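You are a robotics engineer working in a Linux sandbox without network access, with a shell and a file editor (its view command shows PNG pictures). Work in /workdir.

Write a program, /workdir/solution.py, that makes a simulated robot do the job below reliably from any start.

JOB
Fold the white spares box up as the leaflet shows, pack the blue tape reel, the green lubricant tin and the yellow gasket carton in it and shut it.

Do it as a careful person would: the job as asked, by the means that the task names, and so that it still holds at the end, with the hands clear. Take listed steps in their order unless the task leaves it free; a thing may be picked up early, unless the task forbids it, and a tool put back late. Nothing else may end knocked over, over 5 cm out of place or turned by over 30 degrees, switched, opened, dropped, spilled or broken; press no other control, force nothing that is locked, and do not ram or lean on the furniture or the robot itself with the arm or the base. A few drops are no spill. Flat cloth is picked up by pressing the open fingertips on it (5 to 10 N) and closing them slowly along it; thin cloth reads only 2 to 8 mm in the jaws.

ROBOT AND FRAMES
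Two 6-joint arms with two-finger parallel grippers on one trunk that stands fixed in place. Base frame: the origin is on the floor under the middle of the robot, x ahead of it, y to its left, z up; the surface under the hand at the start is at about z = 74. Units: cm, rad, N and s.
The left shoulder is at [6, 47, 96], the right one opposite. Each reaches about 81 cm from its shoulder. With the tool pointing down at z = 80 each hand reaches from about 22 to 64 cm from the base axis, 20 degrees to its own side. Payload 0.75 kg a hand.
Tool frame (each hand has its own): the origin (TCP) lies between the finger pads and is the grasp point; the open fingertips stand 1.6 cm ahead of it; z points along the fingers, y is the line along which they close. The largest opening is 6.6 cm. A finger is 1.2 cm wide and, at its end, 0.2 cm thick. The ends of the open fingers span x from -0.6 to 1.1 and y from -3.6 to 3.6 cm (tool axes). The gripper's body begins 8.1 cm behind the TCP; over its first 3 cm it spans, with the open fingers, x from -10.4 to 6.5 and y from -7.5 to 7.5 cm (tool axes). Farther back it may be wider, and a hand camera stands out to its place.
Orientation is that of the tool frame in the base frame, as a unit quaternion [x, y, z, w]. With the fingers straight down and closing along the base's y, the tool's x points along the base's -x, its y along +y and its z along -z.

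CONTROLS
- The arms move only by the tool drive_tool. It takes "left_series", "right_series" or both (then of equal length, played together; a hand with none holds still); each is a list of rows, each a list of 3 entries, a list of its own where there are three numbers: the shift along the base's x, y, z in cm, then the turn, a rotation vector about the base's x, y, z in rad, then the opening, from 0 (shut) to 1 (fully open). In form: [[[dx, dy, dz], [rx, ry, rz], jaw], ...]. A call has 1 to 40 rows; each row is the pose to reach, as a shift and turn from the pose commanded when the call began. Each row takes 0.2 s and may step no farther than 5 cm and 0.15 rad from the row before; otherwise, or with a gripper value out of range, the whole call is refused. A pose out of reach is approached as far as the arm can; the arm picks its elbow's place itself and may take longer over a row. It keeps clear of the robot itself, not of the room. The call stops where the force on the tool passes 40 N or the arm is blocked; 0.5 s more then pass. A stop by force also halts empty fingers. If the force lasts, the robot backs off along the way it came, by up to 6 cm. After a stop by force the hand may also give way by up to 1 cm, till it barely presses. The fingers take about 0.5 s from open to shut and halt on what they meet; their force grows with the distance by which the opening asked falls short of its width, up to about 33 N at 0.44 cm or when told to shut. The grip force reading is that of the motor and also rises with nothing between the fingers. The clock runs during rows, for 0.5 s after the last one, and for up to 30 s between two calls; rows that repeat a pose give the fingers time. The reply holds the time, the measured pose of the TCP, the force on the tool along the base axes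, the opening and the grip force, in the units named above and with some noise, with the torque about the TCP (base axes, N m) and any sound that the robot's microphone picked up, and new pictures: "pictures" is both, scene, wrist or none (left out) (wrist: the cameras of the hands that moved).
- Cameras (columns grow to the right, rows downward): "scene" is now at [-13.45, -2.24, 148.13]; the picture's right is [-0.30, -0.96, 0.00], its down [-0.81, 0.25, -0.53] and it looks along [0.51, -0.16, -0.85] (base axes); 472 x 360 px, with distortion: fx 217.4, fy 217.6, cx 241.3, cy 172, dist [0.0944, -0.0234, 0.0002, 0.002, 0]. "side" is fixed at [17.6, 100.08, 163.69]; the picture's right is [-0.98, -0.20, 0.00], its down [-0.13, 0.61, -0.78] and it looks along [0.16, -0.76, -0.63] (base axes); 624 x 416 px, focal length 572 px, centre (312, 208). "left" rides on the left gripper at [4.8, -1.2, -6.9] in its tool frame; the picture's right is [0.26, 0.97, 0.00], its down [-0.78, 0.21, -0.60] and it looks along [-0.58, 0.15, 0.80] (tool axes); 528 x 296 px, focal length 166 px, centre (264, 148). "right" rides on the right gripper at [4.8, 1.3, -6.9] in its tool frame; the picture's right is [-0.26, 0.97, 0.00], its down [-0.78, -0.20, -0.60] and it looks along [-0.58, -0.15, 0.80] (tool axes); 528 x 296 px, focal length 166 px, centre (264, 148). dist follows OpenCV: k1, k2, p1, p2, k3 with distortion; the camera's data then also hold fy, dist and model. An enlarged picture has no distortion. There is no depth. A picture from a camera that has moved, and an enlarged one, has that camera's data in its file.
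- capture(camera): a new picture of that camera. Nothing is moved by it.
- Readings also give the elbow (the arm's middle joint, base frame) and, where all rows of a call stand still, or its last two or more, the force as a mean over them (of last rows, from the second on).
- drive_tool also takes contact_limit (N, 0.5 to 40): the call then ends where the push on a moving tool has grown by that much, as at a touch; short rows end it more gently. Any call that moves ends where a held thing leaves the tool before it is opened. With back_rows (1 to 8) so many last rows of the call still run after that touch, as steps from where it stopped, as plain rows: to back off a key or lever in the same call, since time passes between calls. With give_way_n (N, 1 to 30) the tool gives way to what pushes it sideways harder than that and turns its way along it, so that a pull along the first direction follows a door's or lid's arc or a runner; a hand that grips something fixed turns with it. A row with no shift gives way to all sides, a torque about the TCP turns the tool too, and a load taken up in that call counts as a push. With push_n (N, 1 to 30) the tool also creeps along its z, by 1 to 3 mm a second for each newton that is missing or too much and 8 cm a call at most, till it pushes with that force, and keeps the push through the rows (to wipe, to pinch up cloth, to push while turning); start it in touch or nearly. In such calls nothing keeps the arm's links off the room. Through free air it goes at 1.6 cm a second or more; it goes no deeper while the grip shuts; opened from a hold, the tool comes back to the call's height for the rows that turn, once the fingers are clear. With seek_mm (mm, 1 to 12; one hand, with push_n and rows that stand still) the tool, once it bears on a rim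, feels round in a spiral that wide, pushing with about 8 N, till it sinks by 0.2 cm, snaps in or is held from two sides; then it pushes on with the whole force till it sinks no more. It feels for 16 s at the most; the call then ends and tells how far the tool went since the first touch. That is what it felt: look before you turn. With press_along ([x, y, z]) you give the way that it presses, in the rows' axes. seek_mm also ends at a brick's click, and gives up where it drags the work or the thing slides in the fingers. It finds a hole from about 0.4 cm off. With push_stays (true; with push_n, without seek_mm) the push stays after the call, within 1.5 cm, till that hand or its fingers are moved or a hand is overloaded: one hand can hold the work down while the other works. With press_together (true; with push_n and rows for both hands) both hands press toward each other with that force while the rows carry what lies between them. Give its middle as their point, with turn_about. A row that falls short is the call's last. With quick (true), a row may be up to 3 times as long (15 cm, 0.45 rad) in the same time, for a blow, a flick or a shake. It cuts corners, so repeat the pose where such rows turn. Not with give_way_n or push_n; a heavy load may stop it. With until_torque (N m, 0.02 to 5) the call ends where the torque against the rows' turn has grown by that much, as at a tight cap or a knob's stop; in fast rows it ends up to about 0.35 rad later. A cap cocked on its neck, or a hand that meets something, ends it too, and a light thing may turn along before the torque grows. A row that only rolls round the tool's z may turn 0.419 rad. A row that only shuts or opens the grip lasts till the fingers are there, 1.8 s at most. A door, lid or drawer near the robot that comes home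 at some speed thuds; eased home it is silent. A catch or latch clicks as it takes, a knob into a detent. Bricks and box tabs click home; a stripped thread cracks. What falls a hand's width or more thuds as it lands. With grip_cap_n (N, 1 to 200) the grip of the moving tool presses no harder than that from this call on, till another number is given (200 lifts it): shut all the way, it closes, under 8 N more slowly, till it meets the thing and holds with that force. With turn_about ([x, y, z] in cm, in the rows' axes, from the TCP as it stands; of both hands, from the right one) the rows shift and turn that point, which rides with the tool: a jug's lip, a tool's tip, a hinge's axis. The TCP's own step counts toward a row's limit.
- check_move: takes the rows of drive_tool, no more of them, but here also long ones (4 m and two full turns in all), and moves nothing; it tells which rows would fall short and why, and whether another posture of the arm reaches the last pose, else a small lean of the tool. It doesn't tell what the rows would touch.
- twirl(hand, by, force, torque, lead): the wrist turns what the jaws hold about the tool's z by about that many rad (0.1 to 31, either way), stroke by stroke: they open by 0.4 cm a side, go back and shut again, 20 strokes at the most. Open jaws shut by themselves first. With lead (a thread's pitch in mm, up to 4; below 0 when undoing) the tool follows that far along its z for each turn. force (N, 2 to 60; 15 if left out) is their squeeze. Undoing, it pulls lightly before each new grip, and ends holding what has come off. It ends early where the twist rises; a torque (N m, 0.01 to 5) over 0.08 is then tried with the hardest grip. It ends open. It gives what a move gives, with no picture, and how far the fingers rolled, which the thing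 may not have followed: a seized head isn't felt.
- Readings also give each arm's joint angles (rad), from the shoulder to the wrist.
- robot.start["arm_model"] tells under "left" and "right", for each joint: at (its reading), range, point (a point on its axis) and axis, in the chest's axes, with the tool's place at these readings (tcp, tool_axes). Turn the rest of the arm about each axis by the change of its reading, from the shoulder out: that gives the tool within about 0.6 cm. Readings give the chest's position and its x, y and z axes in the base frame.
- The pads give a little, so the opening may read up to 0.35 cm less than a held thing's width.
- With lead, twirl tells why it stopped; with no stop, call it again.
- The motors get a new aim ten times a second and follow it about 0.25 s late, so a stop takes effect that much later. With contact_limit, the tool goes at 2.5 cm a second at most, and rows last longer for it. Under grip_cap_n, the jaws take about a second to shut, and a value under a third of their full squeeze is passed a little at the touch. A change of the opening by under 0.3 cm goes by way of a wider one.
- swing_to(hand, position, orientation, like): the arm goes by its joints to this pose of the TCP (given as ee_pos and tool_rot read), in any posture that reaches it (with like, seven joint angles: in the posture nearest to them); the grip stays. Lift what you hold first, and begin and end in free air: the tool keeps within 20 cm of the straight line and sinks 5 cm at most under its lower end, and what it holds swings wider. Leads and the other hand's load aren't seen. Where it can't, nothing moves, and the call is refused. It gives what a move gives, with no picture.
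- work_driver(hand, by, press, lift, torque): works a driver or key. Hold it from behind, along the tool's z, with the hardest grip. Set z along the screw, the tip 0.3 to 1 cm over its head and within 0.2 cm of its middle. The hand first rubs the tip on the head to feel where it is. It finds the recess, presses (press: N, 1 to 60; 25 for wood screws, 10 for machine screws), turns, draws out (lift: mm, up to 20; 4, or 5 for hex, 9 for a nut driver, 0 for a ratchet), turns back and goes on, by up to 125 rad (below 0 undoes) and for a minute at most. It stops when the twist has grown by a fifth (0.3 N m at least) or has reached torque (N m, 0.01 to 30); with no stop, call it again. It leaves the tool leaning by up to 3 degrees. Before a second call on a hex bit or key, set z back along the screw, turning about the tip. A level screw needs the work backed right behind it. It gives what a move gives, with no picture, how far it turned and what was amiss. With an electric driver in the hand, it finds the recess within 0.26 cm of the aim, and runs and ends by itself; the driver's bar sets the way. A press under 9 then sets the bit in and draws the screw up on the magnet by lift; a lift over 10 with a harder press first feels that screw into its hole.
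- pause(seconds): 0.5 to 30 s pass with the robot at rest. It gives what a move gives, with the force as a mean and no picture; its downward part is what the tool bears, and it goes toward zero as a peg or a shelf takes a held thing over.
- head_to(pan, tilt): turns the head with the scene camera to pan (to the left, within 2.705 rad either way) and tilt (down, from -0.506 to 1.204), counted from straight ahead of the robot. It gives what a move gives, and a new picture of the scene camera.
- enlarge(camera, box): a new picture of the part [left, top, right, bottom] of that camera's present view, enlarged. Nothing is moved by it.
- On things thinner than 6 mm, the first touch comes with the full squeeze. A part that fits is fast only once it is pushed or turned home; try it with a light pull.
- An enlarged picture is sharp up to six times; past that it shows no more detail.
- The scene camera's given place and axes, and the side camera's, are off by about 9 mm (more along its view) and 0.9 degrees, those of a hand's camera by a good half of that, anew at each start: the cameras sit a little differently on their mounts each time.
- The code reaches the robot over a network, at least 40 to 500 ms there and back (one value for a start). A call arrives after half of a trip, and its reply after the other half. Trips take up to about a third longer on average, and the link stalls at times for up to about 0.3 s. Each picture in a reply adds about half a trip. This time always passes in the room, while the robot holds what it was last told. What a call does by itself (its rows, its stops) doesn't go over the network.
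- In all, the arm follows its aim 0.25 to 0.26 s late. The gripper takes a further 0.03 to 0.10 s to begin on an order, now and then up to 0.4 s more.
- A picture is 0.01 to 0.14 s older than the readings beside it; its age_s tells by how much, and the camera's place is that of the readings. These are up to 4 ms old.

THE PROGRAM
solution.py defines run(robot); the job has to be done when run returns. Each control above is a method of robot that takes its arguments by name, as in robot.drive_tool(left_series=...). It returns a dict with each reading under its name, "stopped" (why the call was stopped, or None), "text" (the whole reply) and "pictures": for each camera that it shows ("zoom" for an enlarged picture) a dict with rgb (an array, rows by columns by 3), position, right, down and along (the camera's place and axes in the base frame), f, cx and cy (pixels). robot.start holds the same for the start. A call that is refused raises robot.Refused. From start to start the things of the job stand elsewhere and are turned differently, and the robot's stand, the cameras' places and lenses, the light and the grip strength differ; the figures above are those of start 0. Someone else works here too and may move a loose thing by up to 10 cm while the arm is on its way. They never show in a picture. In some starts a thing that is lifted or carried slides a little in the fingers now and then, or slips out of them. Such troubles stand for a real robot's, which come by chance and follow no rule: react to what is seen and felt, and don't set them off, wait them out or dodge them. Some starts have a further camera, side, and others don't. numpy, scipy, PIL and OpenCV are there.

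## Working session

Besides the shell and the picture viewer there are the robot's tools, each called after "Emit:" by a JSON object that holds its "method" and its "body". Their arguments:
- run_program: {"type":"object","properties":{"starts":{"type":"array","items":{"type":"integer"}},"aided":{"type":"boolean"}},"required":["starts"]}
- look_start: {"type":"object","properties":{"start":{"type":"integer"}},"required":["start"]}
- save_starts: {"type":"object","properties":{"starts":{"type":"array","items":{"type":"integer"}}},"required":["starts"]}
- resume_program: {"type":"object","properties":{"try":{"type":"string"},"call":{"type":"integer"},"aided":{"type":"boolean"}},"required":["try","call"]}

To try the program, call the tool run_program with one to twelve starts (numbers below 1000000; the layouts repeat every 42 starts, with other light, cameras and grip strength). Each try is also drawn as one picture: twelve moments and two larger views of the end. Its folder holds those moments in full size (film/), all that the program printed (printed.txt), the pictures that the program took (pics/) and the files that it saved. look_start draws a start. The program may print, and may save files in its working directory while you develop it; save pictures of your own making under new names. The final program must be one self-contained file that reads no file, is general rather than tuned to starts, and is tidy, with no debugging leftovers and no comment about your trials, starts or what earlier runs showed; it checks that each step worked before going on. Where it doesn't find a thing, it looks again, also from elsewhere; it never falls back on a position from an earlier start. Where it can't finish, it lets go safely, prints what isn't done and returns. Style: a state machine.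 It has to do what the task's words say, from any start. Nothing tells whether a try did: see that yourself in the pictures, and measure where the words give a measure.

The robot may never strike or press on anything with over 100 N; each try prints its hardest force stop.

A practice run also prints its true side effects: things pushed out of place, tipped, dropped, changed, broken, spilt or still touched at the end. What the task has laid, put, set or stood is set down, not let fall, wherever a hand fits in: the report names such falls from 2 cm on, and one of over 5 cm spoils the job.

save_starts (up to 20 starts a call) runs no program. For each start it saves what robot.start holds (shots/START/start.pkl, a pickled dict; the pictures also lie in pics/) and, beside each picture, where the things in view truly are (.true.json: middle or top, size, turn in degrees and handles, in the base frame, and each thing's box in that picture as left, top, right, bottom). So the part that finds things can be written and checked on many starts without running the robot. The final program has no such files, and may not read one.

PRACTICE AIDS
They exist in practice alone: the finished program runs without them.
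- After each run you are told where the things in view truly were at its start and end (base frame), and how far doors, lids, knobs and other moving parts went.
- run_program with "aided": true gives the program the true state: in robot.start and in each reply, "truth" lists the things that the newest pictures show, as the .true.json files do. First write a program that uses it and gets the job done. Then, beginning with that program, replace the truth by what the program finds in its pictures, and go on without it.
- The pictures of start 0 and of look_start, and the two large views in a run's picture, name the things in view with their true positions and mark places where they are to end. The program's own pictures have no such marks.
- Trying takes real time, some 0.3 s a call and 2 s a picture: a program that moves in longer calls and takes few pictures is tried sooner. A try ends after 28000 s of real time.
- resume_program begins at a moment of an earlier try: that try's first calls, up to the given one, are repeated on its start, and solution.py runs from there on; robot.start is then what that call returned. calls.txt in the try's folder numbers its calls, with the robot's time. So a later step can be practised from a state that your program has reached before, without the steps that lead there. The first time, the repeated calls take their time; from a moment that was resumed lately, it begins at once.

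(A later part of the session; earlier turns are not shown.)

Emit:
{"method": "run_program", "body": {"starts": [1,2,5,12,16,20,27,9], "aided": true}}

```text
start 1: the program ran to its end; ended at 2227 s after 987 calls; force stops 0; side effects: none; picture: runs/083_start1/film.png
truly, at the start (base frame, cm): white spares box middle [36.8, 10.7, 74.1], turned -86.0 degrees; blue tape reel middle [36.2, -11.1, 74.8], turned 43.0 degrees; white spares box inside top [36.9, 10.7, 74.3], turned -86.0 degrees; green lubricant tin middle [50.0, -6.0, 74.9], turned 155.0 degrees; yellow gasket carton middle [58.4, -14.0, 74.9], turned 104.0 degrees; white spares box left side middle [36.0, 22.0, 74.1], turned to 0.0 degrees (shut 90.0, open 0.0); white spares box left back ear middle [44.0, 22.5, 74.1], turned to 0.0 degrees (shut 90.0, open 0.0); white spares box back wall middle [44.8, 11.2, 74.1], turned to -0.0 degrees (shut 90.0, open 0.0); white spares box left front ear middle [27.8, 21.4, 74.1], turned to -0.0 degrees (shut 90.0, open 0.0); white spares box front wall middle [28.7, 10.1, 74.1], turned to -0.0 degrees (shut 90.0, open 0.0); white spares box wall top middle [26.2, 10.0, 74.1], turned to -0.0 degrees (shut 90.0, open 0.0); white spares box left lid wing middle [51.9, 22.0, 74.1], turned to 0.0 degrees (shut 90.0, open 0.0); white spares box inner wall middle [23.8, 9.8, 74.1], turned to 0.0 degrees (shut 90.0, open 0.0); white spares box lid middle [52.4, 11.7, 74.1], turned to -0.0 degrees (shut 90.0, open 0.0); black diffuser middle [36.1, -29.2, 75.2], turned -90.0 degrees; black thumb knob middle [37.8, 36.8, 74.9], turned -90.0 degrees
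truly, at the end (base frame, cm): white spares box middle [35.2, 3.8, 74.1], turned -6.0 degrees; blue tape reel middle [30.5, 4.2, 75.1], turned 37.0 degrees; white spares box inside top [35.2, 3.9, 74.3], turned -6.0 degrees; green lubricant tin middle [35.0, 7.1, 75.1], turned 61.0 degrees; yellow gasket carton middle [39.2, 3.0, 75.2], turned -178.0 degrees; clamp bridge middle [30.8, 40.0, 74.7], turned 0.0 degrees; black diffuser middle [36.1, -29.2, 75.2], turned -90.0 degrees; black diffuser middle [27.3, -29.2, 75.2], turned -90.0 degrees; black thumb knob middle [37.8, 36.8, 74.9], turned -90.0 degrees; black thumb knob middle [37.8, 43.2, 74.9], turned -90.0 degrees; clamp bridge middle [25.3, 40.0, 74.7], turned 0.0 degrees; cream impeller middle [36.1, -38.0, 75.0], turned -73.0 degrees; cream impeller middle [27.3, -38.0, 75.0], turned -90.0 degrees; blue valve cap middle [45.0, 36.8, 75.7], turned -90.0 degrees; blue valve cap middle [45.0, 43.2, 75.7], turned -90.0 degrees; black diffuser middle [44.9, -29.2, 75.2], turned -90.0 degrees
truly, parts that move: white spares box left side turns from 90 (shut) to 0 (open) degrees: 0 at the start, 0 to 156.4 on the way, 89.3 at the end; white spares box left back ear turns from 90 (shut) to 0 (open) degrees: 0 at the start, -64.9 to 156.7 on the way, 89.3 at the end; white spares box back wall turns from 90 (shut) to 0 (open) degrees: -0 at the start, -0.1 to 90.6 on the way, 87 at the end; white spares box left front ear turns from 90 (shut) to 0 (open) degrees: -0 at the start, -64.9 to 155.6 on the way, 89.5 at the end; white spares box front wall turns from 90 (shut) to 0 (open) degrees: -0 at the start, -0.3 to 91.8 on the way, 89.4 at the end; white spares box wall top turns from 90 (shut) to 0 (open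) degrees: -0 at the start, -0 to 96.3 on the way, 79.1 at the end; white spares box left lid wing turns from 90 (shut) to 0 (open) degrees: 0 at the start, 0 to 160.1 on the way, 92.2 at the end; white spares box inner wall turns from 90 (shut) to 0 (open) degrees: 0 at the start, -0.5 to 110.4 on the way, 99.8 at the end
done real 1616 survey1 clear5 sides14 ears6 crease7 front2 back3 wings11 tuck3 pack6 close2

start 2: the program ran to its end; ended at 1182 s after 526 calls; force stops 0; side effects: none; picture: runs/083_start2/film.png
truly, at the start (base frame, cm): white spares box middle [27.7, 19.2, 74.1], turned -116.0 degrees; blue tape reel middle [26.0, -0.3, 74.8], turned -98.0 degrees; white spares box inside top [27.8, 19.1, 74.3], turned -116.0 degrees; green lubricant tin middle [54.5, -3.4, 74.9], turned -78.0 degrees; yellow gasket carton middle [38.0, -4.3, 74.9], turned -177.0 degrees; black diffuser middle [31.1, -19.2, 75.2], turned -90.0 degrees; blue valve cap middle [40.0, 46.8, 75.7], turned -90.0 degrees; white spares box left back ear middle [39.8, 25.8, 74.1], turned to 0.0 degrees (shut 90.0, open 0.0); blue valve cap middle [46.8, 46.8, 75.7], turned -90.0 degrees; black diffuser middle [22.3, -19.2, 75.2], turned -90.0 degrees; white spares box left side middle [32.6, 29.4, 74.1], turned to 0.0 degrees (shut 90.0, open 0.0); white spares box right back ear middle [30.0, 5.5, 74.1], turned to 0.0 degrees (shut 90.0, open 0.0); white spares box left lid wing middle [46.4, 21.5, 74.1], turned to 0.0 degrees (shut 90.0, open 0.0); white spares box right lid wing middle [37.5, 3.0, 74.1], turned to 0.0 degrees (shut 90.0, open 0.0); black diffuser middle [39.9, -19.2, 75.2], turned -90.0 degrees; black thumb knob middle [32.8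, 46.8, 74.9], turned -90.0 degrees
truly, at the end (base frame, cm): white spares box middle [36.8, 10.3, 74.1], turned -131.0 degrees; blue tape reel middle [51.8, -35.7, 74.8], turned -150.0 degrees; white spares box inside top [36.9, 10.2, 74.3], turned -131.0 degrees; green lubricant tin middle [56.5, -15.2, 74.9], turned -88.0 degrees; yellow gasket carton middle [27.8, -35.7, 74.9], turned -165.0 degrees; cream impeller middle [31.1, -28.0, 75.0], turned -73.0 degrees; blue valve cap middle [40.0, 46.8, 75.7], turned -90.0 degrees; black thumb knob middle [32.8, 46.8, 74.9], turned -90.0 degrees; cream impeller middle [39.9, -28.0, 75.0], turned -56.0 degrees; cream impeller middle [22.3, -28.0, 75.0], turned -90.0 degrees; black diffuser middle [31.1, -19.2, 75.2], turned -90.0 degrees; clamp bridge middle [25.8, 50.0, 74.7], turned 0.0 degrees; blue valve cap middle [46.8, 46.8, 75.7], turned -90.0 degrees; blue valve cap middle [40.0, 53.2, 75.7], turned -90.0 degrees; black thumb knob middle [32.8, 53.2, 74.9], turned -90.0 degrees; black diffuser middle [39.9, -19.2, 75.2], turned -90.0 degrees
truly, parts that move: white spares box left back ear turns from 90 (shut) to 0 (open) degrees: 0 at the start, 0 to 1 on the way, 0.9 at the end; white spares box left side turns from 90 (shut) to 0 (open) degrees: 0 at the start, 0 to 12.8 on the way, 0.1 at the end; white spares box right back ear turns from 90 (shut) to 0 (open) degrees: 0 at the start, 0 to 0.6 on the way, 0.4 at the end; white spares box left lid wing turns from 90 (shut) to 0 (open) degrees: 0 at the start, 0 to 0.4 on the way, 0.4 at the end; white spares box right lid wing turns from 90 (shut) to 0 (open) degrees: 0 at the start, 0 to 0.1 on the way, 0.1 at the end; white spares box left front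 ear turns from 90 (shut) to 0 (open) degrees: -0 at the start, -0 to 0.4 on the way, 0.3 at the end; white spares box back wall turns from 90 (shut) to 0 (open) degrees: -0 at the start, -0 to 0.4 on the way, 0 at the end; white spares box front wall turns from 90 (shut) to 0 (open) degrees: -0 at the start, -0 to 0.6 on the way, 0.2 at the end
sides real 876 survey1 clear4 sides28

start 5: the program ran to its end; ended at 2425 s after 955 calls; force stops 5, the hardest at 47 N; side effects: none; picture: runs/083_start5/film.png
truly, at the start (base frame, cm): white spares box middle [33.5, 28.4, 74.1], turned -73.0 degrees; blue tape reel middle [50.4, 8.7, 74.8], turned 58.0 degrees; white spares box inside top [33.6, 28.5, 74.3], turned -73.0 degrees; green lubricant tin middle [39.1, 7.2, 74.9], turned 12.0 degrees; yellow gasket carton middle [32.6, -0.7, 74.9], turned -38.0 degrees; white spares box right front ear middle [28.9, 15.1, 74.1], turned to -0.0 degrees (shut 90.0, open 0.0); black diffuser middle [31.1, -14.2, 75.2], turned -90.0 degrees; black diffuser middle [22.3, -14.2, 75.2], turned -90.0 degrees; black diffuser middle [39.9, -14.2, 75.2], turned -90.0 degrees; white spares box right side middle [36.8, 17.6, 74.1], turned to 0.0 degrees (shut 90.0, open 0.0); white spares box back wall middle [41.2, 30.8, 74.1], turned to -0.0 degrees (shut 90.0, open 0.0); white spares box left back ear middle [37.7, 41.6, 74.1], turned to 0.0 degrees (shut 90.0, open 0.0); white spares box left side middle [30.1, 39.2, 74.1], turned to 0.0 degrees (shut 90.0, open 0.0); white spares box left lid wing middle [45.5, 43.0, 74.1], turned to 0.0 degrees (shut 90.0, open 0.0); white spares box lid middle [48.4, 33.1, 74.1], turned to -0.0 degrees (shut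 90.0, open 0.0); blue valve cap middle [40.0, 51.8, 75.7], turned -90.0 degrees
truly, at the end (base frame, cm): white spares box middle [34.3, 1.8, 74.1], turned -6.0 degrees; blue tape reel middle [29.3, -31.8, 76.5], turned 9.0 degrees; white spares box inside top [34.3, 1.9, 74.3], turned -6.0 degrees; green lubricant tin middle [28.4, -31.4, 74.8], turned 31.0 degrees; yellow gasket carton middle [52.3, -32.4, 74.9], turned -43.0 degrees; white spares box lid flap middle [36.2, 19.5, 85.3], turned to 48.3 degrees (shut 90.0, open 0.0); black thumb knob middle [32.8, 51.8, 74.9], turned -90.0 degrees; cream impeller middle [31.1, -23.0, 75.0], turned -73.0 degrees; blue valve cap middle [40.0, 51.8, 75.7], turned -90.0 degrees; white spares box left lid wing middle [27.2, 15.4, 81.6], turned to 94.0 degrees (shut 90.0, open 0.0); cream impeller middle [39.9, -23.0, 75.0], turned -56.0 degrees; cream impeller middle [22.3, -23.0, 75.0], turned -90.0 degrees; clamp bridge middle [25.8, 55.0, 74.7], turned 0.0 degrees; white spares box lid middle [35.8, 15.2, 80.2], turned to 0.6 degrees (shut 90.0, open 0.0); blue valve cap middle [46.8, 51.8, 75.7], turned -90.0 degrees; black thumb knob middle [32.8, 58.2, 74.9], turned -90.0 degrees
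truly, parts that move: white spares box right front ear turns from 90 (shut) to 0 (open) degrees: -0 at the start, -71.5 to 160 on the way, 89.5 at the end; white spares box right side turns from 90 (shut) to 0 (open) degrees: 0 at the start, 0 to 158.5 on the way, 88.7 at the end; white spares box back wall turns from 90 (shut) to 0 (open) degrees: -0 at the start, -0.1 to 83.9 on the way, 38.1 at the end; white spares box left back ear turns from 90 (shut) to 0 (open) degrees: 0 at the start, -74 to 156 on the way, 88.7 at the end; white spares box left side turns from 90 (shut) to 0 (open) degrees: 0 at the start, 0 to 159.3 on the way, 89.9 at the end; white spares box left lid wing turns from 90 (shut) to 0 (open) degrees: 0 at the start, 0 to 160.3 on the way, 94 at the end; white spares box lid turns from 90 (shut) to 0 (open) degrees: -0 at the start, -0.2 to 2 on the way, 0.6 at the end; white spares box inner wall turns from 90 (shut) to 0 (open) degrees: 0 at the start, 0 to 109.4 on the way, 97.3 at the end
pack real 1755 survey1 clear6 sides10 ears7 crease8 front3 back3 wings8 tuck3 pack20

start 12: the program ran to its end; ended at 1848 s after 832 calls; force stops 0; side effects: none; picture: runs/083_start12/film.png
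truly, at the start (base frame, cm): white spares box middle [26.9, 3.9, 74.1], turned -87.0 degrees; blue tape reel middle [57.2, -16.6, 74.8], turned 87.0 degrees; white spares box inside top [27.1, 3.9, 74.3], turned -87.0 degrees; green lubricant tin middle [55.4, -8.2, 74.9], turned -151.0 degrees; yellow gasket carton middle [35.8, -13.2, 74.9], turned -71.0 degrees; black diffuser middle [36.1, -29.2, 75.2], turned -90.0 degrees; black diffuser middle [44.9, -29.2, 75.2], turned -90.0 degrees; white spares box left back ear middle [34.3, 15.6, 74.1], turned to 0.0 degrees (shut 90.0, open 0.0); white spares box back wall middle [35.0, 4.3, 74.1], turned to -0.0 degrees (shut 90.0, open 0.0); white spares box left side middle [26.3, 15.2, 74.1], turned to 0.0 degrees (shut 90.0, open 0.0); white spares box left lid wing middle [42.2, 15.0, 74.1], turned to 0.0 degrees (shut 90.0, open 0.0); white spares box lid middle [42.5, 4.8, 74.1], turned to -0.0 degrees (shut 90.0, open 0.0); black diffuser middle [27.3, -29.2, 75.2], turned -90.0 degrees; white spares box right back ear middle [35.6, -6.9, 74.1], turned to 0.0 degrees (shut 90.0, open 0.0); black diffuser middle [53.7, -29.2, 75.2], turned -90.0 degrees; white spares box right lid wing middle [43.3, -5.5, 74.1], turned to 0.0 degrees (shut 90.0, open 0.0)
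truly, at the end (base frame, cm): white spares box middle [34.7, 0.5, 74.1], turned -5.0 degrees; blue tape reel middle [29.4, 0.7, 75.1], turned -156.0 degrees; white spares box inside top [34.7, 0.6, 74.3], turned -5.0 degrees; green lubricant tin middle [34.2, 3.5, 75.1], turned -103.0 degrees; yellow gasket carton middle [39.0, -1.0, 75.2], turned -3.0 degrees; black diffuser middle [36.1, -29.2, 75.2], turned -90.0 degrees; black diffuser middle [27.3, -29.2, 75.2], turned -90.0 degrees; clamp bridge middle [30.8, 40.0, 74.7], turned 0.0 degrees; black thumb knob middle [37.8, 36.8, 74.9], turned -90.0 degrees; cream impeller middle [36.1, -38.0, 75.0], turned -73.0 degrees; cream impeller middle [27.3, -38.0, 75.0], turned -90.0 degrees; black thumb knob middle [37.8, 43.2, 74.9], turned -90.0 degrees; clamp bridge middle [25.3, 40.0, 74.7], turned 0.0 degrees; blue valve cap middle [45.0, 36.8, 75.7], turned -90.0 degrees; blue valve cap middle [45.0, 43.2, 75.7], turned -90.0 degrees; black diffuser middle [44.9, -29.2, 75.2], turned -90.0 degrees
truly, parts that move: white spares box left back ear turns from 90 (shut) to 0 (open) degrees: 0 at the start, -73.7 to 155.9 on the way, 89.3 at the end; white spares box back wall turns from 90 (shut) to 0 (open) degrees: -0 at the start, -0.4 to 90.9 on the way, 87 at the end; white spares box left side turns from 90 (shut) to 0 (open) degrees: 0 at the start, 0 to 159.2 on the way, 89.7 at the end; white spares box left lid wing turns from 90 (shut) to 0 (open) degrees: 0 at the start, 0 to 162.9 on the way, 94 at the end; white spares box lid turns from 90 (shut) to 0 (open) degrees: -0 at the start, -0.4 to 92.8 on the way, 92.8 at the end; white spares box right back ear turns from 90 (shut) to 0 (open) degrees: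 0 at the start, -62.3 to 157.2 on the way, 89.3 at the end; white spares box right lid wing turns from 90 (shut) to 0 (open) degrees: 0 at the start, 0 to 156 on the way, 90 at the end; white spares box right side turns from 90 (shut) to 0 (open) degrees: 0 at the start, 0 to 155.7 on the way, 89.8 at the end
done real 1314 survey1 clear3 sides9 ears6 crease5 front3 back3 wings9 tuck3 pack4 close2

start 16: the program ran to its end; ended at 2771 s after 1168 calls; force stops 0; side effects: wp diffuser0 was pushed out of place; wp impeller0 was pushed out of place; wp diffuser1 was pushed out of place; wp impeller1 was pushed out of place; picture: runs/083_start16/film.png
truly, at the start (base frame, cm): white spares box middle [30.3, 27.7, 74.1], turned -81.0 degrees; blue tape reel middle [27.8, 4.7, 74.8], turned -117.0 degrees; white spares box inside top [30.4, 27.8, 74.3], turned -81.0 degrees; green lubricant tin middle [56.5, 4.7, 74.9], turned 93.0 degrees; yellow gasket carton middle [39.1, 8.1, 74.9], turned -109.0 degrees; black diffuser middle [36.1, -14.2, 75.2], turned -90.0 degrees; black diffuser middle [27.3, -14.2, 75.2], turned -90.0 degrees; black diffuser middle [44.9, -14.2, 75.2], turned -90.0 degrees; white spares box right side middle [32.0, 16.5, 74.1], turned to 0.0 degrees (shut 90.0, open 0.0); white spares box right back ear middle [39.9, 17.8, 74.1], turned to 0.0 degrees (shut 90.0, open 0.0); white spares box right front ear middle [23.9, 15.3, 74.1], turned to -0.0 degrees (shut 90.0, open 0.0); cream impeller middle [36.1, -23.0, 75.0], turned -73.0 degrees; black diffuser middle [53.7, -14.2, 75.2], turned -90.0 degrees; white spares box left side middle [28.5, 38.9, 74.1], turned to 0.0 degrees (shut 90.0, open 0.0); white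 spares box left back ear middle [36.4, 40.1, 74.1], turned to 0.0 degrees (shut 90.0, open 0.0); cream impeller middle [27.3, -23.0, 75.0], turned -90.0 degrees
truly, at the end (base frame, cm): white spares box middle [33.5, 7.6, 74.1], turned 4.0 degrees; blue tape reel middle [25.6, -13.4, 74.8], turned -145.0 degrees; white spares box inside top [33.5, 7.8, 74.3], turned 4.0 degrees; green lubricant tin middle [33.2, -40.1, 74.9], turned 64.0 degrees; yellow gasket carton middle [57.4, -34.5, 74.9], turned -113.0 degrees; white spares box lid flap middle [31.8, 30.1, 76.3], turned to 0.3 degrees (shut 90.0, open 0.0); black thumb knob middle [37.8, 51.8, 74.9], turned -90.0 degrees; white spares box lid middle [32.3, 23.1, 75.4], turned to -0.3 degrees (shut 90.0, open 0.0); clamp bridge middle [30.8, 55.0, 74.7], turned 0.0 degrees; blue valve cap middle [45.0, 51.8, 75.7], turned -90.0 degrees; white spares box right lid wing middle [42.6, 24.1, 75.5], turned to 1.0 degrees (shut 90.0, open 0.0); clamp bridge middle [25.3, 55.0, 74.7], turned 0.0 degrees; white spares box left lid wing middle [22.1, 22.6, 75.5], turned to 1.1 degrees (shut 90.0, open 0.0); cream impeller middle [44.9, -23.0, 75.0], turned -56.0 degrees; black thumb knob middle [37.8, 58.2, 74.9], turned -90.0 degrees; blue valve cap middle [45.0, 58.2, 75.7], turned -90.0 degrees
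truly, parts that move: white spares box right side turns from 90 (shut) to 0 (open) degrees: 0 at the start, 0 to 159.6 on the way, 91 at the end; white spares box right back ear turns from 90 (shut) to 0 (open) degrees: 0 at the start, -75.1 to 157 on the way, 83.1 at the end; white spares box right front ear turns from 90 (shut) to 0 (open) degrees: -0 at the start, -75.2 to 157.6 on the way, 89.3 at the end; white spares box left side turns from 90 (shut) to 0 (open) degrees: 0 at the start, 0 to 158.9 on the way, 90.6 at the end; white spares box left back ear turns from 90 (shut) to 0 (open) degrees: 0 at the start, -72.8 to 154 on the way, 86.6 at the end; white spares box left front ear turns from 90 (shut) to 0 (open) degrees: -0 at the start, -72.8 to 153.3 on the way, 89.1 at the end; white spares box back wall turns from 90 (shut) to 0 (open) degrees: -0 at the start, -0.9 to 30.3 on the way, 7.7 at the end; white spares box left lid wing turns from 90 (shut) to 0 (open) degrees: 0 at the start, 0 to 7.3 on the way, 1.1 at the end
front real 2389 survey1 clear5 sides18 ears8 crease7 front18

start 20: the program ran to its end; ended at 2298 s after 1003 calls; force stops 0; side effects: spares box is still touched; spares box inner is still touched; picture: runs/083_start20/film.png
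truly, at the start (base frame, cm): white spares box middle [30.1, 7.5, 74.1], turned -86.0 degrees; blue tape reel middle [32.9, -12.5, 74.8], turned 134.0 degrees; white spares box inside top [30.2, 7.5, 74.3], turned -86.0 degrees; green lubricant tin middle [47.4, -17.5, 74.9], turned -3.0 degrees; yellow gasket carton middle [56.2, -17.2, 74.9], turned -35.0 degrees; white spares box back wall middle [38.1, 7.9, 74.1], turned to -0.0 degrees (shut 90.0, open 0.0); white spares box left back ear middle [37.4, 19.2, 74.1], turned to 0.0 degrees (shut 90.0, open 0.0); white spares box left side middle [29.4, 18.7, 74.1], turned to 0.0 degrees (shut 90.0, open 0.0); white spares box lid middle [45.7, 8.4, 74.1], turned to -0.0 degrees (shut 90.0, open 0.0); white spares box front wall middle [22.0, 7.0, 74.1], turned to -0.0 degrees (shut 90.0, open 0.0); white spares box left lid wing middle [45.3, 18.7, 74.1], turned to 0.0 degrees (shut 90.0, open 0.0); white spares box left front ear middle [21.1, 18.2, 74.1], turned to -0.0 degrees (shut 90.0, open 0.0); white spares box wall top middle [19.5, 6.8, 74.1], turned to -0.0 degrees (shut 90.0, open 0.0); white spares box right back ear middle [38.7, -3.3, 74.1], turned to 0.0 degrees (shut 90.0, open 0.0); white spares box right side middle [30.8, -3.8, 74.1], turned to 0.0 degrees (shut 90.0, open 0.0); white spares box inner wall middle [17.1, 6.7, 74.1], turned to -0.0 degrees (shut 90.0, open 0.0)
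truly, at the end (base frame, cm): white spares box middle [25.4, -30.7, 108.5], turned 86.0 degrees; blue tape reel middle [33.3, -20.4, 74.8], turned 125.0 degrees; white spares box inside top [25.2, -30.8, 108.6], turned 86.0 degrees; green lubricant tin middle [47.4, -17.5, 74.9], turned -3.0 degrees; yellow gasket carton middle [56.2, -17.2, 74.9], turned -35.0 degrees; white spares box front wall middle [31.4, -32.0, 109.8], turned to 90.6 degrees (shut 90.0, open 0.0); white spares box left front ear middle [30.7, -37.3, 106.2], turned to 89.9 degrees (shut 90.0, open 0.0); white spares box inner wall middle [30.8, -32.2, 110.1], turned to 120.2 degrees (shut 90.0, open 0.0); white spares box wall top middle [31.2, -33.3, 111.7], turned to 59.2 degrees (shut 90.0, open 0.0); white spares box right front ear middle [31.4, -26.7, 113.3], turned to 89.9 degrees (shut 90.0, open 0.0); white spares box left side middle [25.0, -39.5, 105.2], turned to 91.1 degrees (shut 90.0, open 0.0); white spares box left back ear middle [19.4, -37.3, 107.0], turned to 85.1 degrees (shut 90.0, open 0.0); white spares box right side middle [26.1, -24.4, 115.3], turned to 91.3 degrees (shut 90.0, open 0.0); white spares box back wall middle [17.3, -30.6, 109.1], turned to -0.6 degrees (shut 90.0, open 0.0); white spares box right back ear middle [20.2, -26.2, 114.4], turned to 85.3 degrees (shut 90.0, open 0.0); white spares box lid middle [9.8, -30.4, 109.7], turned to -0.1 degrees (shut 90.0, open 0.0)
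truly, parts that move: white spares box back wall turns from 90 (shut) to 0 (open) degrees: -0 at the start, -0.7 to 5 on the way, -0.6 at the end; white spares box left back ear turns from 90 (shut) to 0 (open) degrees: 0 at the start, -73 to 153 on the way, 85.1 at the end; white spares box left side turns from 90 (shut) to 0 (open) degrees: 0 at the start, 0 to 158.9 on the way, 91.1 at the end; white spares box lid turns from 90 (shut) to 0 (open) degrees: -0 at the start, -0.3 to 1.6 on the way, -0.1 at the end; white spares box front wall turns from 90 (shut) to 0 (open) degrees: -0 at the start, -0.3 to 91.9 on the way, 90.6 at the end; white spares box left lid wing turns from 90 (shut) to 0 (open) degrees: 0 at the start, 0 to 0.1 on the way, 0.1 at the end; white spares box left front ear turns from 90 (shut) to 0 (open) degrees: -0 at the start, -73 to 157 on the way, 89.9 at the end; white spares box wall top turns from 90 (shut) to 0 (open) degrees: -0 at the start, -0.1 to 59.9 on the way, 59.2 at the end
front real 1769 survey1 clear2 sides10 ears6 crease5 front18

start 27: the program ran to its end; ended at 2440 s after 1185 calls; force stops 51, the hardest at 48 N; side effects: none; picture: runs/083_start27/film.png
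truly, at the start (base frame, cm): white spares box middle [40.9, 14.9, 74.1], turned -26.0 degrees; blue tape reel middle [30.8, -3.2, 74.8], turned -117.0 degrees; white spares box inside top [41.0, 15.0, 74.3], turned -26.0 degrees; green lubricant tin middle [54.1, -9.8, 74.9], turned 158.0 degrees; yellow gasket carton middle [45.2, -10.3, 74.9], turned -156.0 degrees; white spares box left side middle [30.7, 19.8, 74.1], turned to 0.0 degrees (shut 90.0, open 0.0); white spares box left front ear middle [27.2, 12.3, 74.1], turned to -0.0 degrees (shut 90.0, open 0.0); white spares box left back ear middle [34.2, 27.0, 74.1], turned to 0.0 degrees (shut 90.0, open 0.0); white spares box front wall middle [37.5, 7.6, 74.1], turned to -0.0 degrees (shut 90.0, open 0.0); white spares box wall top middle [36.4, 5.4, 74.1], turned to -0.0 degrees (shut 90.0, open 0.0); white spares box inner wall middle [35.3, 3.2, 74.1], turned to 0.0 degrees (shut 90.0, open 0.0); white spares box back wall middle [44.4, 22.2, 74.1], turned to -0.0 degrees (shut 90.0, open 0.0); black diffuser middle [32.3, -24.2, 75.2], turned -90.0 degrees; white spares box left lid wing middle [38.6, 33.7, 74.1], turned to 0.0 degrees (shut 90.0, open 0.0); black diffuser middle [41.1, -24.2, 75.2], turned -90.0 degrees; white spares box lid middle [47.7, 29.0, 74.1], turned to -0.0 degrees (shut 90.0, open 0.0)
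truly, at the end (base frame, cm): white spares box middle [36.9, -5.6, 74.1], turned -2.0 degrees; blue tape reel middle [31.5, -3.1, 75.1], turned 140.0 degrees; white spares box inside top [36.9, -5.4, 74.3], turned -2.0 degrees; green lubricant tin middle [36.4, -2.1, 75.1], turned 93.0 degrees; yellow gasket carton middle [41.8, -4.6, 75.2], turned -164.0 degrees; clamp bridge middle [30.3, 45.0, 74.7], turned 0.0 degrees; cream impeller middle [32.3, -33.0, 75.0], turned -90.0 degrees; clamp bridge middle [35.8, 45.0, 74.7], turned 0.0 degrees; black diffuser middle [32.3, -24.2, 75.2], turned -90.0 degrees; black thumb knob middle [42.8, 41.8, 74.9], turned -90.0 degrees; cream impeller middle [41.1, -33.0, 75.0], turned -73.0 degrees; black diffuser middle [41.1, -24.2, 75.2], turned -90.0 degrees; black thumb knob middle [42.8, 48.2, 74.9], turned -90.0 degrees; blue valve cap middle [50.0, 41.8, 75.7], turned -90.0 degrees; white spares box wall top middle [36.7, -11.2, 78.5], turned to 88.7 degrees (shut 90.0, open 0.0); blue valve cap middle [50.0, 48.2, 75.7], turned -90.0 degrees
truly, parts that move: white spares box left side turns from 90 (shut) to 0 (open) degrees: 0 at the start, 0 to 159.9 on the way, 89.5 at the end; white spares box left front ear turns from 90 (shut) to 0 (open) degrees: -0 at the start, -76.1 to 155.1 on the way, 89.5 at the end; white spares box left back ear turns from 90 (shut) to 0 (open) degrees: 0 at the start, -76.1 to 151.4 on the way, 90.1 at the end; white spares box front wall turns from 90 (shut) to 0 (open) degrees: -0 at the start, -0.2 to 90.7 on the way, 89.3 at the end; white spares box wall top turns from 90 (shut) to 0 (open) degrees: -0 at the start, -0.1 to 98 on the way, 88.7 at the end; white spares box inner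 wall turns from 90 (shut) to 0 (open) degrees: 0 at the start, -0.3 to 109.7 on the way, 90.3 at the end; white spares box back wall turns from 90 (shut) to 0 (open) degrees: -0 at the start, -0.3 to 90.9 on the way, 52.3 at the end; white spares box left lid wing turns from 90 (shut) to 0 (open) degrees: 0 at the start, 0 to 162.6 on the way, 90.1 at the end
close real 1835 survey1 clear4 sides10 ears6 crease4 front3 back3 wings8 tuck3 pack6 close9

start 9: the program ran to its end; ended at 2857 s after 1170 calls; force stops 0; side effects: none; picture: runs/083_start9/film.png
truly, at the start (base frame, cm): white spares box middle [26.7, 20.2, 74.1], turned -79.0 degrees; blue tape reel middle [31.4, -0.1, 74.8], turned 138.0 degrees; white spares box inside top [26.9, 20.3, 74.3], turned -79.0 degrees; green lubricant tin middle [50.3, 8.0, 74.9], turned -45.0 degrees; yellow gasket carton middle [42.4, 0.0, 74.9], turned 90.0 degrees; white spares box right side middle [28.9, 9.1, 74.1], turned to 0.0 degrees (shut 90.0, open 0.0); white spares box right back ear middle [36.8, 10.7, 74.1], turned to 0.0 degrees (shut 90.0, open 0.0); black diffuser middle [31.1, -19.2, 75.2], turned -90.0 degrees; black diffuser middle [39.9, -19.2, 75.2], turned -90.0 degrees; white spares box right front ear middle [20.8, 7.6, 74.1], turned to -0.0 degrees (shut 90.0, open 0.0); white spares box left lid wing middle [40.3, 33.4, 74.1], turned to 0.0 degrees (shut 90.0, open 0.0); white spares box right lid wing middle [44.3, 13.2, 74.1], turned to 0.0 degrees (shut 90.0, open 0.0); blue valve cap middle [46.8, 46.8, 75.7], turned -90.0 degrees; blue valve cap middle [40.0, 46.8, 75.7], turned -90.0 degrees; black diffuser middle [22.3, -19.2, 75.2], turned -90.0 degrees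; black diffuser middle [48.7, -19.2, 75.2], turned -90.0 degrees
truly, at the end (base frame, cm): white spares box middle [32.7, 6.8, 74.1], turned 6.0 degrees; blue tape reel middle [51.2, -35.8, 74.8], turned 131.0 degrees; white spares box inside top [32.7, 6.9, 74.3], turned 6.0 degrees; green lubricant tin middle [28.9, -35.0, 74.9], turned -65.0 degrees; yellow gasket carton middle [57.0, -13.6, 74.9], turned 29.0 degrees; black thumb knob middle [32.8, 46.8, 74.9], turned -90.0 degrees; blue valve cap middle [40.0, 46.8, 75.7], turned -90.0 degrees; clamp bridge middle [25.8, 50.0, 74.7], turned 0.0 degrees; cream impeller middle [31.1, -28.0, 75.0], turned -73.0 degrees; white spares box lid flap middle [30.3, 29.4, 74.2], turned to 0.0 degrees (shut 90.0, open 0.0); black thumb knob middle [32.8, 53.2, 74.9], turned -90.0 degrees; cream impeller middle [39.9, -28.0, 75.0], turned -56.0 degrees; blue valve cap middle [40.0, 53.2, 75.7], turned -90.0 degrees; clamp bridge middle [20.3, 50.0, 74.7], turned 0.0 degrees; cream impeller middle [22.3, -28.0, 75.0], turned -90.0 degrees; blue valve cap middle [46.8, 46.8, 75.7], turned -90.0 degrees
truly, parts that move: white spares box right side turns from 90 (shut) to 0 (open) degrees: 0 at the start, 0 to 159.2 on the way, 92.1 at the end; white spares box right back ear turns from 90 (shut) to 0 (open) degrees: 0 at the start, -73.9 to 154.3 on the way, 82.6 at the end; white spares box right front ear turns from 90 (shut) to 0 (open) degrees: -0 at the start, -73.9 to 158.7 on the way, 89.5 at the end; white spares box left lid wing turns from 90 (shut) to 0 (open) degrees: 0 at the start, 0 to 0.2 on the way, 0.2 at the end; white spares box right lid wing turns from 90 (shut) to 0 (open) degrees: 0 at the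 start, 0 to 0.4 on the way, 0.2 at the end; white spares box left back ear turns from 90 (shut) to 0 (open) degrees: 0 at the start, -71.7 to 156.8 on the way, 77.3 at the end; white spares box left side turns from 90 (shut) to 0 (open) degrees: 0 at the start, 0 to 158.5 on the way, 90.3 at the end; white spares box back wall turns from 90 (shut) to 0 (open) degrees: -0 at the start, -1.2 to 5.5 on the way, 0.1 at the end
front real 2041 survey1 clear5 sides9 ears6 crease9 front18
```

```bash
cd /workdir; rm -rf /tmp/src_083; cp -r src /tmp/src_083; cat tools/ms.sh tools/ml.sh; for n in 1 2 5 9 12 16 20 27; do echo "start $n: $(grep -c 'VISION err' runs/083_start$n/log.txt) ok, $(grep -c 'VISION GROSS' runs/083_start$n/log.txt) gross"; grep -E "^box|Could" runs/083_start$n/log.txt | cut -c1-110 | sort | uniq -c | head -8; done
```

```text
#!/bin/bash
# one line per turn
python3 - "$@" <<'P'
import sys,re,glob
d=sys.argv[1]; pat=sys.argv[2] if len(sys.argv)>2 else '.'; lim=int(sys.argv[3]) if len(sys.argv)>3 else 99
txt=open(f'/workdir/runs/{d}/log.txt').read(); k=0
for blk in txt.split('== ')[1:]:
    L=blk.split('\n'); h=L[0].split()
    if not re.match(pat,h[0]) or len(L)<3: continue
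    k+=1
    if k>lim: break
    o=f'{h[0][:5]} c{h[2]} '
    for l in L[1:]:
        l=re.sub(r'\[-?\d+ r[\d.]+ [\d.]+\]','',l).strip()
        if l.startswith(('lift','pair','move','carry','tip')): o+=' '.join(re.split(r'[\[(]',l)[0].replace('the ','').replace('pair ','').split())+(' '+re.findall(r'\[ ?([\d.]+)',l)[0] if l.startswith('pair') else '')+' '
        elif l.startswith('see'):
            m=re.match(r'see \d+ \(\[(.*?), (.*?), .*?\], (.*?), (.*?)\)(.*)',l); last=f'-> {m[1]},{m[2]},{float(m[3]):.0f}{m[5]} ' if m else '-> ? '
            if l==[x.strip() for x in L if x.strip().startswith('see')][-1]: o+=last
        elif l.startswith(('Could','STOP','SOUND','VISION','travel')): o+='|'+l[:(40 if l.startswith('STOP') else 90)]+'| '
    print(o)
P
#!/bin/bash
# short view of a log
grep -v '^[ ]*[lr] \[\|price\|^\[' ${1:-/tmp/mock/log.txt} | cut -c1-${2:-170}
start 1: 49 ok, 0 gross
      1 Could not clear the work place: the blue tape reel has moved
      1 Could not clear the work place: the blue tape reel was not gripped
      1 box [-0.34 -0.14  0.  ] [36.46 10.56 74.15] -85.9 True
start 2: 30 ok, 0 gross
      1 box [-0.75  0.08  0.  ] [26.95 19.28 73.94] -115.6 True
start 5: 59 ok, 0 gross
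      1 Could not clear the work place: the green lubricant tin is not where it was
     19 Could not pack the things: the blue tape reel is not where it was
      1 box [ 0.23 -0.18  0.  ] [33.73 28.22 74.1 ] -72.8 True
start 9: 42 ok, 0 gross
      1 box [ 0.85 -0.64  0.  ] [27.55 19.56 74.08] -79.7 True
start 12: 36 ok, 1 gross
      1 box [0.1 0.1 0. ] [27.    4.   74.09] -86.9 True
start 16: 44 ok, 7 gross
      1 Could not roll the front wall home: the left hand does not get to its place
      1 Could not roll the front wall home: the right hand does not get to its place
      1 box [-0.32  0.26  0.  ] [29.98 27.96 74.01] -80.8 True
start 20: 35 ok, 1 gross
      1 box [-0.95  0.2   0.  ] [29.15  7.7  73.94] -86.5 True
start 27: 46 ok, 0 gross
      1 box [ 0.02 -0.71  0.  ] [40.92 14.19 73.98] -25.9 True
```

View /workdir/runs/083_start12/film.png

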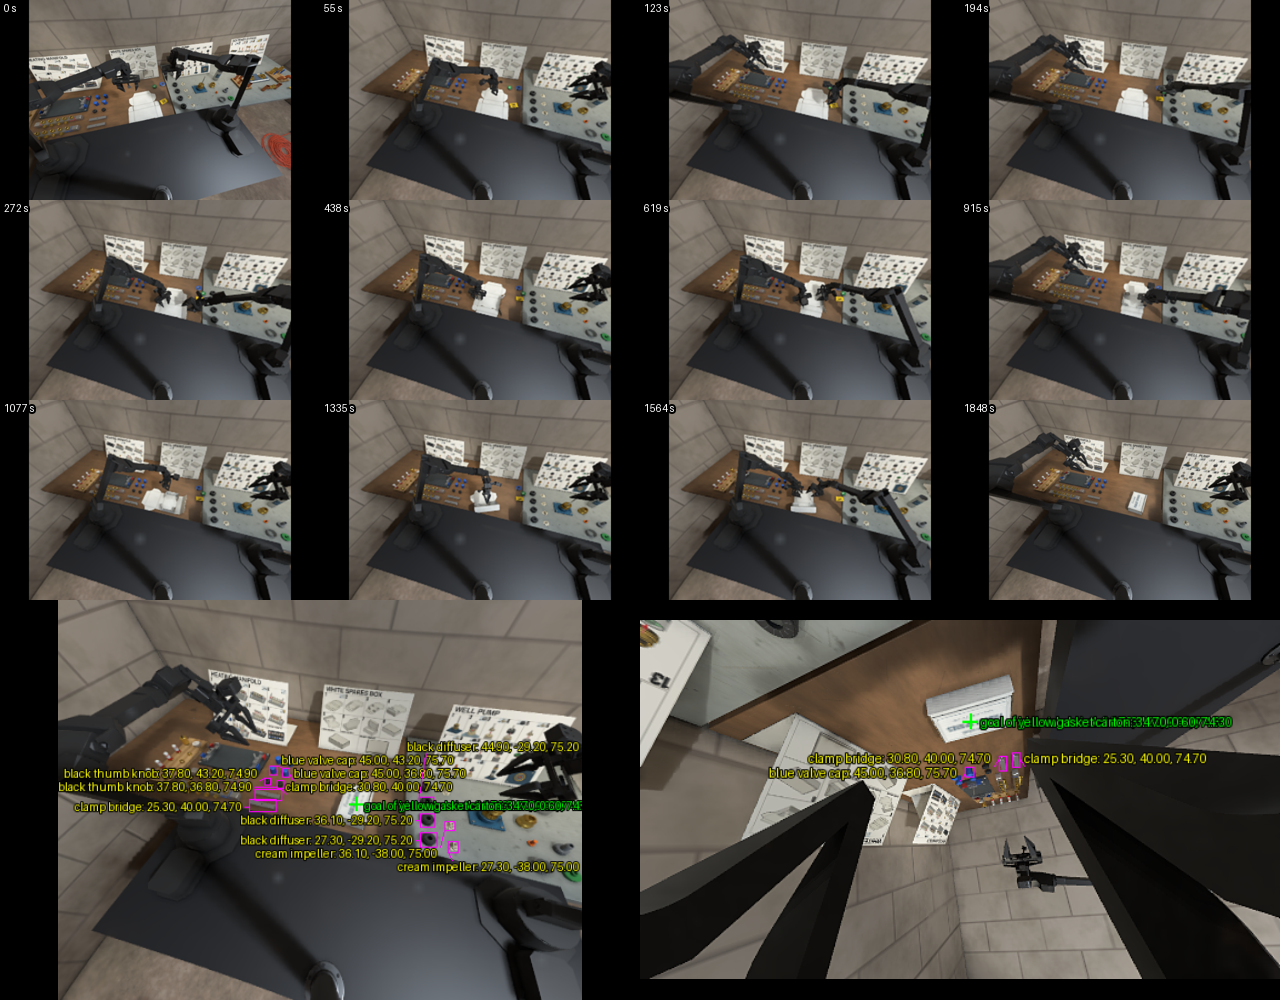

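```bash
cd /workdir; tools/ms.sh 083_start2 sides 28 | cut -c1-150; grep -A12 "lift side" runs/083_start2/log.txt | grep -v "track\|see\|price\|VISION" | sed -n 1,40p | cut -c1-150
```

```text
sides c91 -> 35.7,5.1,-115 |VISION err [0.1 0.1 0.1 0. ] {} 0s| 
sides c102 lift sideL left 0.4 -> 35.7,5.9,-116 sideL 0 |VISION err [0.1 0.1 0.3 0. ] {} 1s| 
sides c122 lift sideL left 0.4 -> 36.2,7.1,-116 sideL 0 |VISION err [0.1 0.2 0.3 0. ] {} 1s| 
sides c139 lift sideL left 0.4 -> 36.2,7.8,-117 sideL 0 |VISION err [0.1 0.1 0.3 0. ] {} 1s| 
sides c157 lift sideL left 0.4 -> 36.6,8.8,-117 sideL 0 |VISION err [0.1 0.1 0.2 0. ] {} 1s| 
sides c171 lift sideL left 0.4 -> 37.2,9.9,-118 sideL 0 |VISION err [0.1 0.1 0.4 0. ] {} 1s| 
sides c185 lift sideL left 0.4 -> 37.0,9.9,-119 sideL 0 |VISION err [0.  0.2 0.  0. ] {} 1s| 
sides c200 lift sideL left 0.4 -> 37.4,10.9,-119 sideL 0 |VISION err [0.1 0.1 0.4 0. ] {} 1s| 
sides c217 lift sideL left 0.4 -> 37.1,11.0,-120 sideL 0 |VISION err [0.  0.1 0.3 0. ] {} 1s| 
sides c234 lift sideL left 0.4 -> 37.0,11.3,-121 sideL 0 |VISION err [0.1 0.1 0.1 0. ] {} 1s| 
sides c248 lift sideL left 0.4 -> 36.5,10.3,-120 sideL -0 |VISION err [0.  0.1 0.4 0. ] {} 1s| 
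sides c265 lift sideL left 0.4 -> 36.8,11.2,-121 sideL 0 |VISION err [0.  0.1 0.3 0. ] {} 1s| 
sides c282 lift sideL left 0.4 -> 36.9,12.4,-123 sideL 0 |VISION err [0.  0.1 0.2 0. ] {} 1s| 
sides c298 lift sideL left 0.4 -> 36.6,12.2,-124 sideL 0 |VISION err [0.1 0.1 0.4 0. ] {} 1s| 
sides c313 lift sideL left 0.4 -> 36.7,12.7,-125 sideL 0 |VISION err [0.1 0.1 0.1 0. ] {} 1s| 
sides c330 lift sideL left 0.4 -> 36.6,13.1,-125 sideL 0 |VISION err [0.  0.1 0.1 0. ] {} 1s| 
sides c344 lift sideL left 0.4 -> 37.1,14.2,-126 sideL 0 |VISION err [0.  0.1 0.2 0. ] {} 1s| 
sides c359 -> 35.5,4.6,-125 |VISION err [ 0.1  0.1 -0.1  0. ] {} 0s| 
sides c369 lift sideL left 0.4 -> 35.9,5.9,-126 sideL 0 |VISION err [0.1 0.1 0.2 0. ] {} 1s| 
sides c385 lift sideL left 0.4 -> 35.9,6.1,-127 sideL 0 |VISION err [0.  0.1 0.2 0. ] {} 1s| 
sides c402 lift sideL left 0.4 -> 36.0,6.9,-127 sideL 0 |VISION err [ 0.1  0.1 -0.   0. ] {} 1s| 
sides c417 lift sideL left 0.4 -> 35.7,7.0,-128 sideL 0 |VISION err [0.1 0.1 0.2 0. ] {} 1s| 
sides c434 lift sideL left 0.4 -> 36.4,8.0,-129 sideL 0 |VISION err [0.  0.1 0.3 0. ] {} 1s| 
sides c450 lift sideL left 0.4 -> 37.0,9.1,-130 sideL 0 |VISION err [0.  0.2 0.1 0. ] {} 1s| 
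sides c465 lift sideL left 0.4 -> 36.2,8.5,-130 sideL 0 |VISION err [ 0.1  0.1 -0.1  0. ] {} 1s| 
sides c482 lift sideL left 0.4 -> 36.7,9.2,-130 sideL 0 |VISION err [0.1 0.1 0.4 0. ] {} 1s| 
sides c498 lift sideL left 0.4 -> 37.1,10.0,-130 sideL 0 |VISION err [0.1 0.1 0.3 0. ] {} 1s| 
sides c513 lift sideL left 0.4 
   lift sideL left 0.4 [-7.52  0.    0.28] 1 0
 l [-7.6  -0.15  0.17] [-14.13  -0.06  -0.13] goal [-10.82  -0.01   0.09] F [ 3.  4. 25.] w 6.54 ff 0.1
 l [-7.6  -0.15  0.17] [-14.13  -0.06  -0.13] goal [-10.82  -0.01   0.09] F [ 3.  4. 25.] w 6.54 ff 0.1
 l [-8.1  -0.12  0.22] [-13.72  -0.05  -0.05] goal [-10.82  -0.01   0.09] F [ 1.  1. 23.] w 5.63 ff 12.5
 l [-8.97 -0.25  0.15] [-13.73  -0.07   0.3 ] goal [-10.91  -0.12   0.28] F [-0. -4. 22.] w 4.77 ff 13.4
 l [-8.99 -0.24  0.15] [-13.67  -0.24   0.85] goal [-10.43  -0.12   0.61] F [-6. -7. 26.] w 4.73 ff 15.7
 l [-9.16 -0.33  0.23] [-10.35  -0.37   0.58] goal [-10.31  -0.12   1.04] F [-1.  1. 18.] w 1.23 ff 0.1
== sides call 122 t 288 real 224 spot [  35.     6.1 -115.8    0. ]
   lift sideL left 0.4 [-7.52  0.    0.28] 1 0
 l [-7.35  0.12  0.22] [-13.88   0.29  -0.09] goal [-10.82  -0.01   0.09] F [ 3.  5. 24.] w 6.54 ff 0.1
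 l [-7.35  0.12  0.22] [-13.88   0.29  -0.09] goal [-10.82  -0.01   0.09] F [ 3.  5. 24.] w 6.54 ff 0.1
 l [-7.75  0.1   0.21] [-13.7    0.26  -0.07] goal [-10.82  -0.01   0.09] F [ 1.  4. 24.] w 5.96 ff 16.0
 l [-7.75  0.03  0.15] [-13.63   0.21   0.29] goal [-10.73   0.1    0.28] F [ 1. -4. 24.] w 5.89 ff 15.6
 l [-8.17  0.    0.18] [-11.15   0.04   0.58] goal [-10.64   0.1    0.69] F [ 3. -0. 18.] w 3.0 ff 0.9
== sides call 139 t 326 real 253 spot [  35.6    7.3 -116.3    0. ]
   lift sideL left 0.4 [-7.52  0.    0.28] 1 0
 l [-7.48 -0.13  0.19] [-14.01  -0.    -0.12] goal [-10.82  -0.01   0.09] F [ 2.  1. 25.] w 6.54 ff 0.0
 l [-7.48 -0.13  0.19] [-14.01  -0.    -0.12] goal [-10.82  -0.01   0.09] F [ 2.  1. 25.] w 6.54 ff 0.0
 l [-7.92 -0.11  0.16] [-13.69  -0.02  -0.13] goal [-10.82  -0.01   0.09] F [ 1.  2. 24.] w 5.78 ff 16.4
 l [-8.62 -0.24  0.15] [-13.68  -0.06   0.29] goal [-10.81  -0.11   0.28] F [ 1. -3. 21.] w 5.06 ff 15.7
 l [-8.6  -0.22  0.22] [-13.54  -0.22   0.93] goal [-10.4   -0.11   0.63] F [-4. -5. 23.] w 4.99 ff 13.5
 l [-9.12 -0.41  0.34] goal [-10.25  -0.11   1.08] F [ 2.  2. 15.] w 0.58 ff 0.0
== sides call 157 t 365 real 283 spot [  35.5    8.  -117.     0. ]
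   lift sideL left 0.4 [-7.52  0.    0.28] 1 0
 l [-7.61  0.    0.19] [-14.18   0.04  -0.1 ] goal [-10.82  -0.01   0.09] F [ 1.  1. 28.] w 6.57 ff 0.0
 l [-7.61  0.    0.19] [-14.18   0.04  -0.1 ] goal [-10.82  -0.01   0.09] F [ 1.  1. 28.] w 6.57 ff 0.0
 l [-7.76 -0.05  0.18] [-13.49  -0.02  -0.09] goal [-10.82  -0.01   0.09] F [ 1. -1. 25.] w 5.73 ff 16.4
 l [-7.8  -0.05  0.12] [-13.5    0.08   0.28] goal [-10.63  -0.05   0.28] F [ 1. -3. 28.] w 5.7 ff 14.8
 l [-8.06 -0.12  0.19] [-11.56  -0.11   0.69] goal [-10.56  -0.05   0.67] F [ 2.  1. 20.] w 3.54 ff 0.2
== sides call 171 t 398 real 312 spot [  35.9    8.9 -117.1    0. ]
   lift sideL left 0.4 [-7.52  0.    0.28] 1 0
 l [-7.6  -0.1   0.17] [-14.11   0.02  -0.12] goal [-10.82  -0.01   0.09] F [ 2.  2. 29.] w 6.51 ff 0.0
 l [-7.6  -0.1   0.17] [-14.11   0.02  -0.12] goal [-10.82  -0.01   0.09] F [ 2.  2. 29.] w 6.51 ff 0.0
 l [-7.82 -0.12  0.17] [-13.56  -0.02  -0.11] goal [-10.82  -0.01   0.09] F [ 1. -2. 28.] w 5.75 ff 16.2
 l [-8.08 -0.09  0.2 ] [-13.57   0.07   0.35] goal [-10.69  -0.12   0.28] F [ 1. -1. 25.] w 5.5 ff 15.5
 l [-8.25 -0.15  0.22] [-10.99  -0.14   0.6 ] goal [-10.52  -0.12   0.66] F [ 4. -2. 19.] w 2.77 ff 0.1
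== sides call 185 t 432 real 341 spot [  36.5   10.1 -117.7    0. ]
   lift sideL left 0.4 [-7.52  0.    0.28] 1 0
 l [-7.43 -0.15  0.18] [-13.98  -0.04  -0.12] goal [-10.82  -0.01   0.09] F [ 1.  1. 27.] w 6.55 ff 0.1
 l [-7.43 -0.15  0.18] [-13.98  -0.04  -0.12] goal [-10.82  -0.01   0.09] F [ 1.  1. 27.] w 6.55 ff 0.1
```

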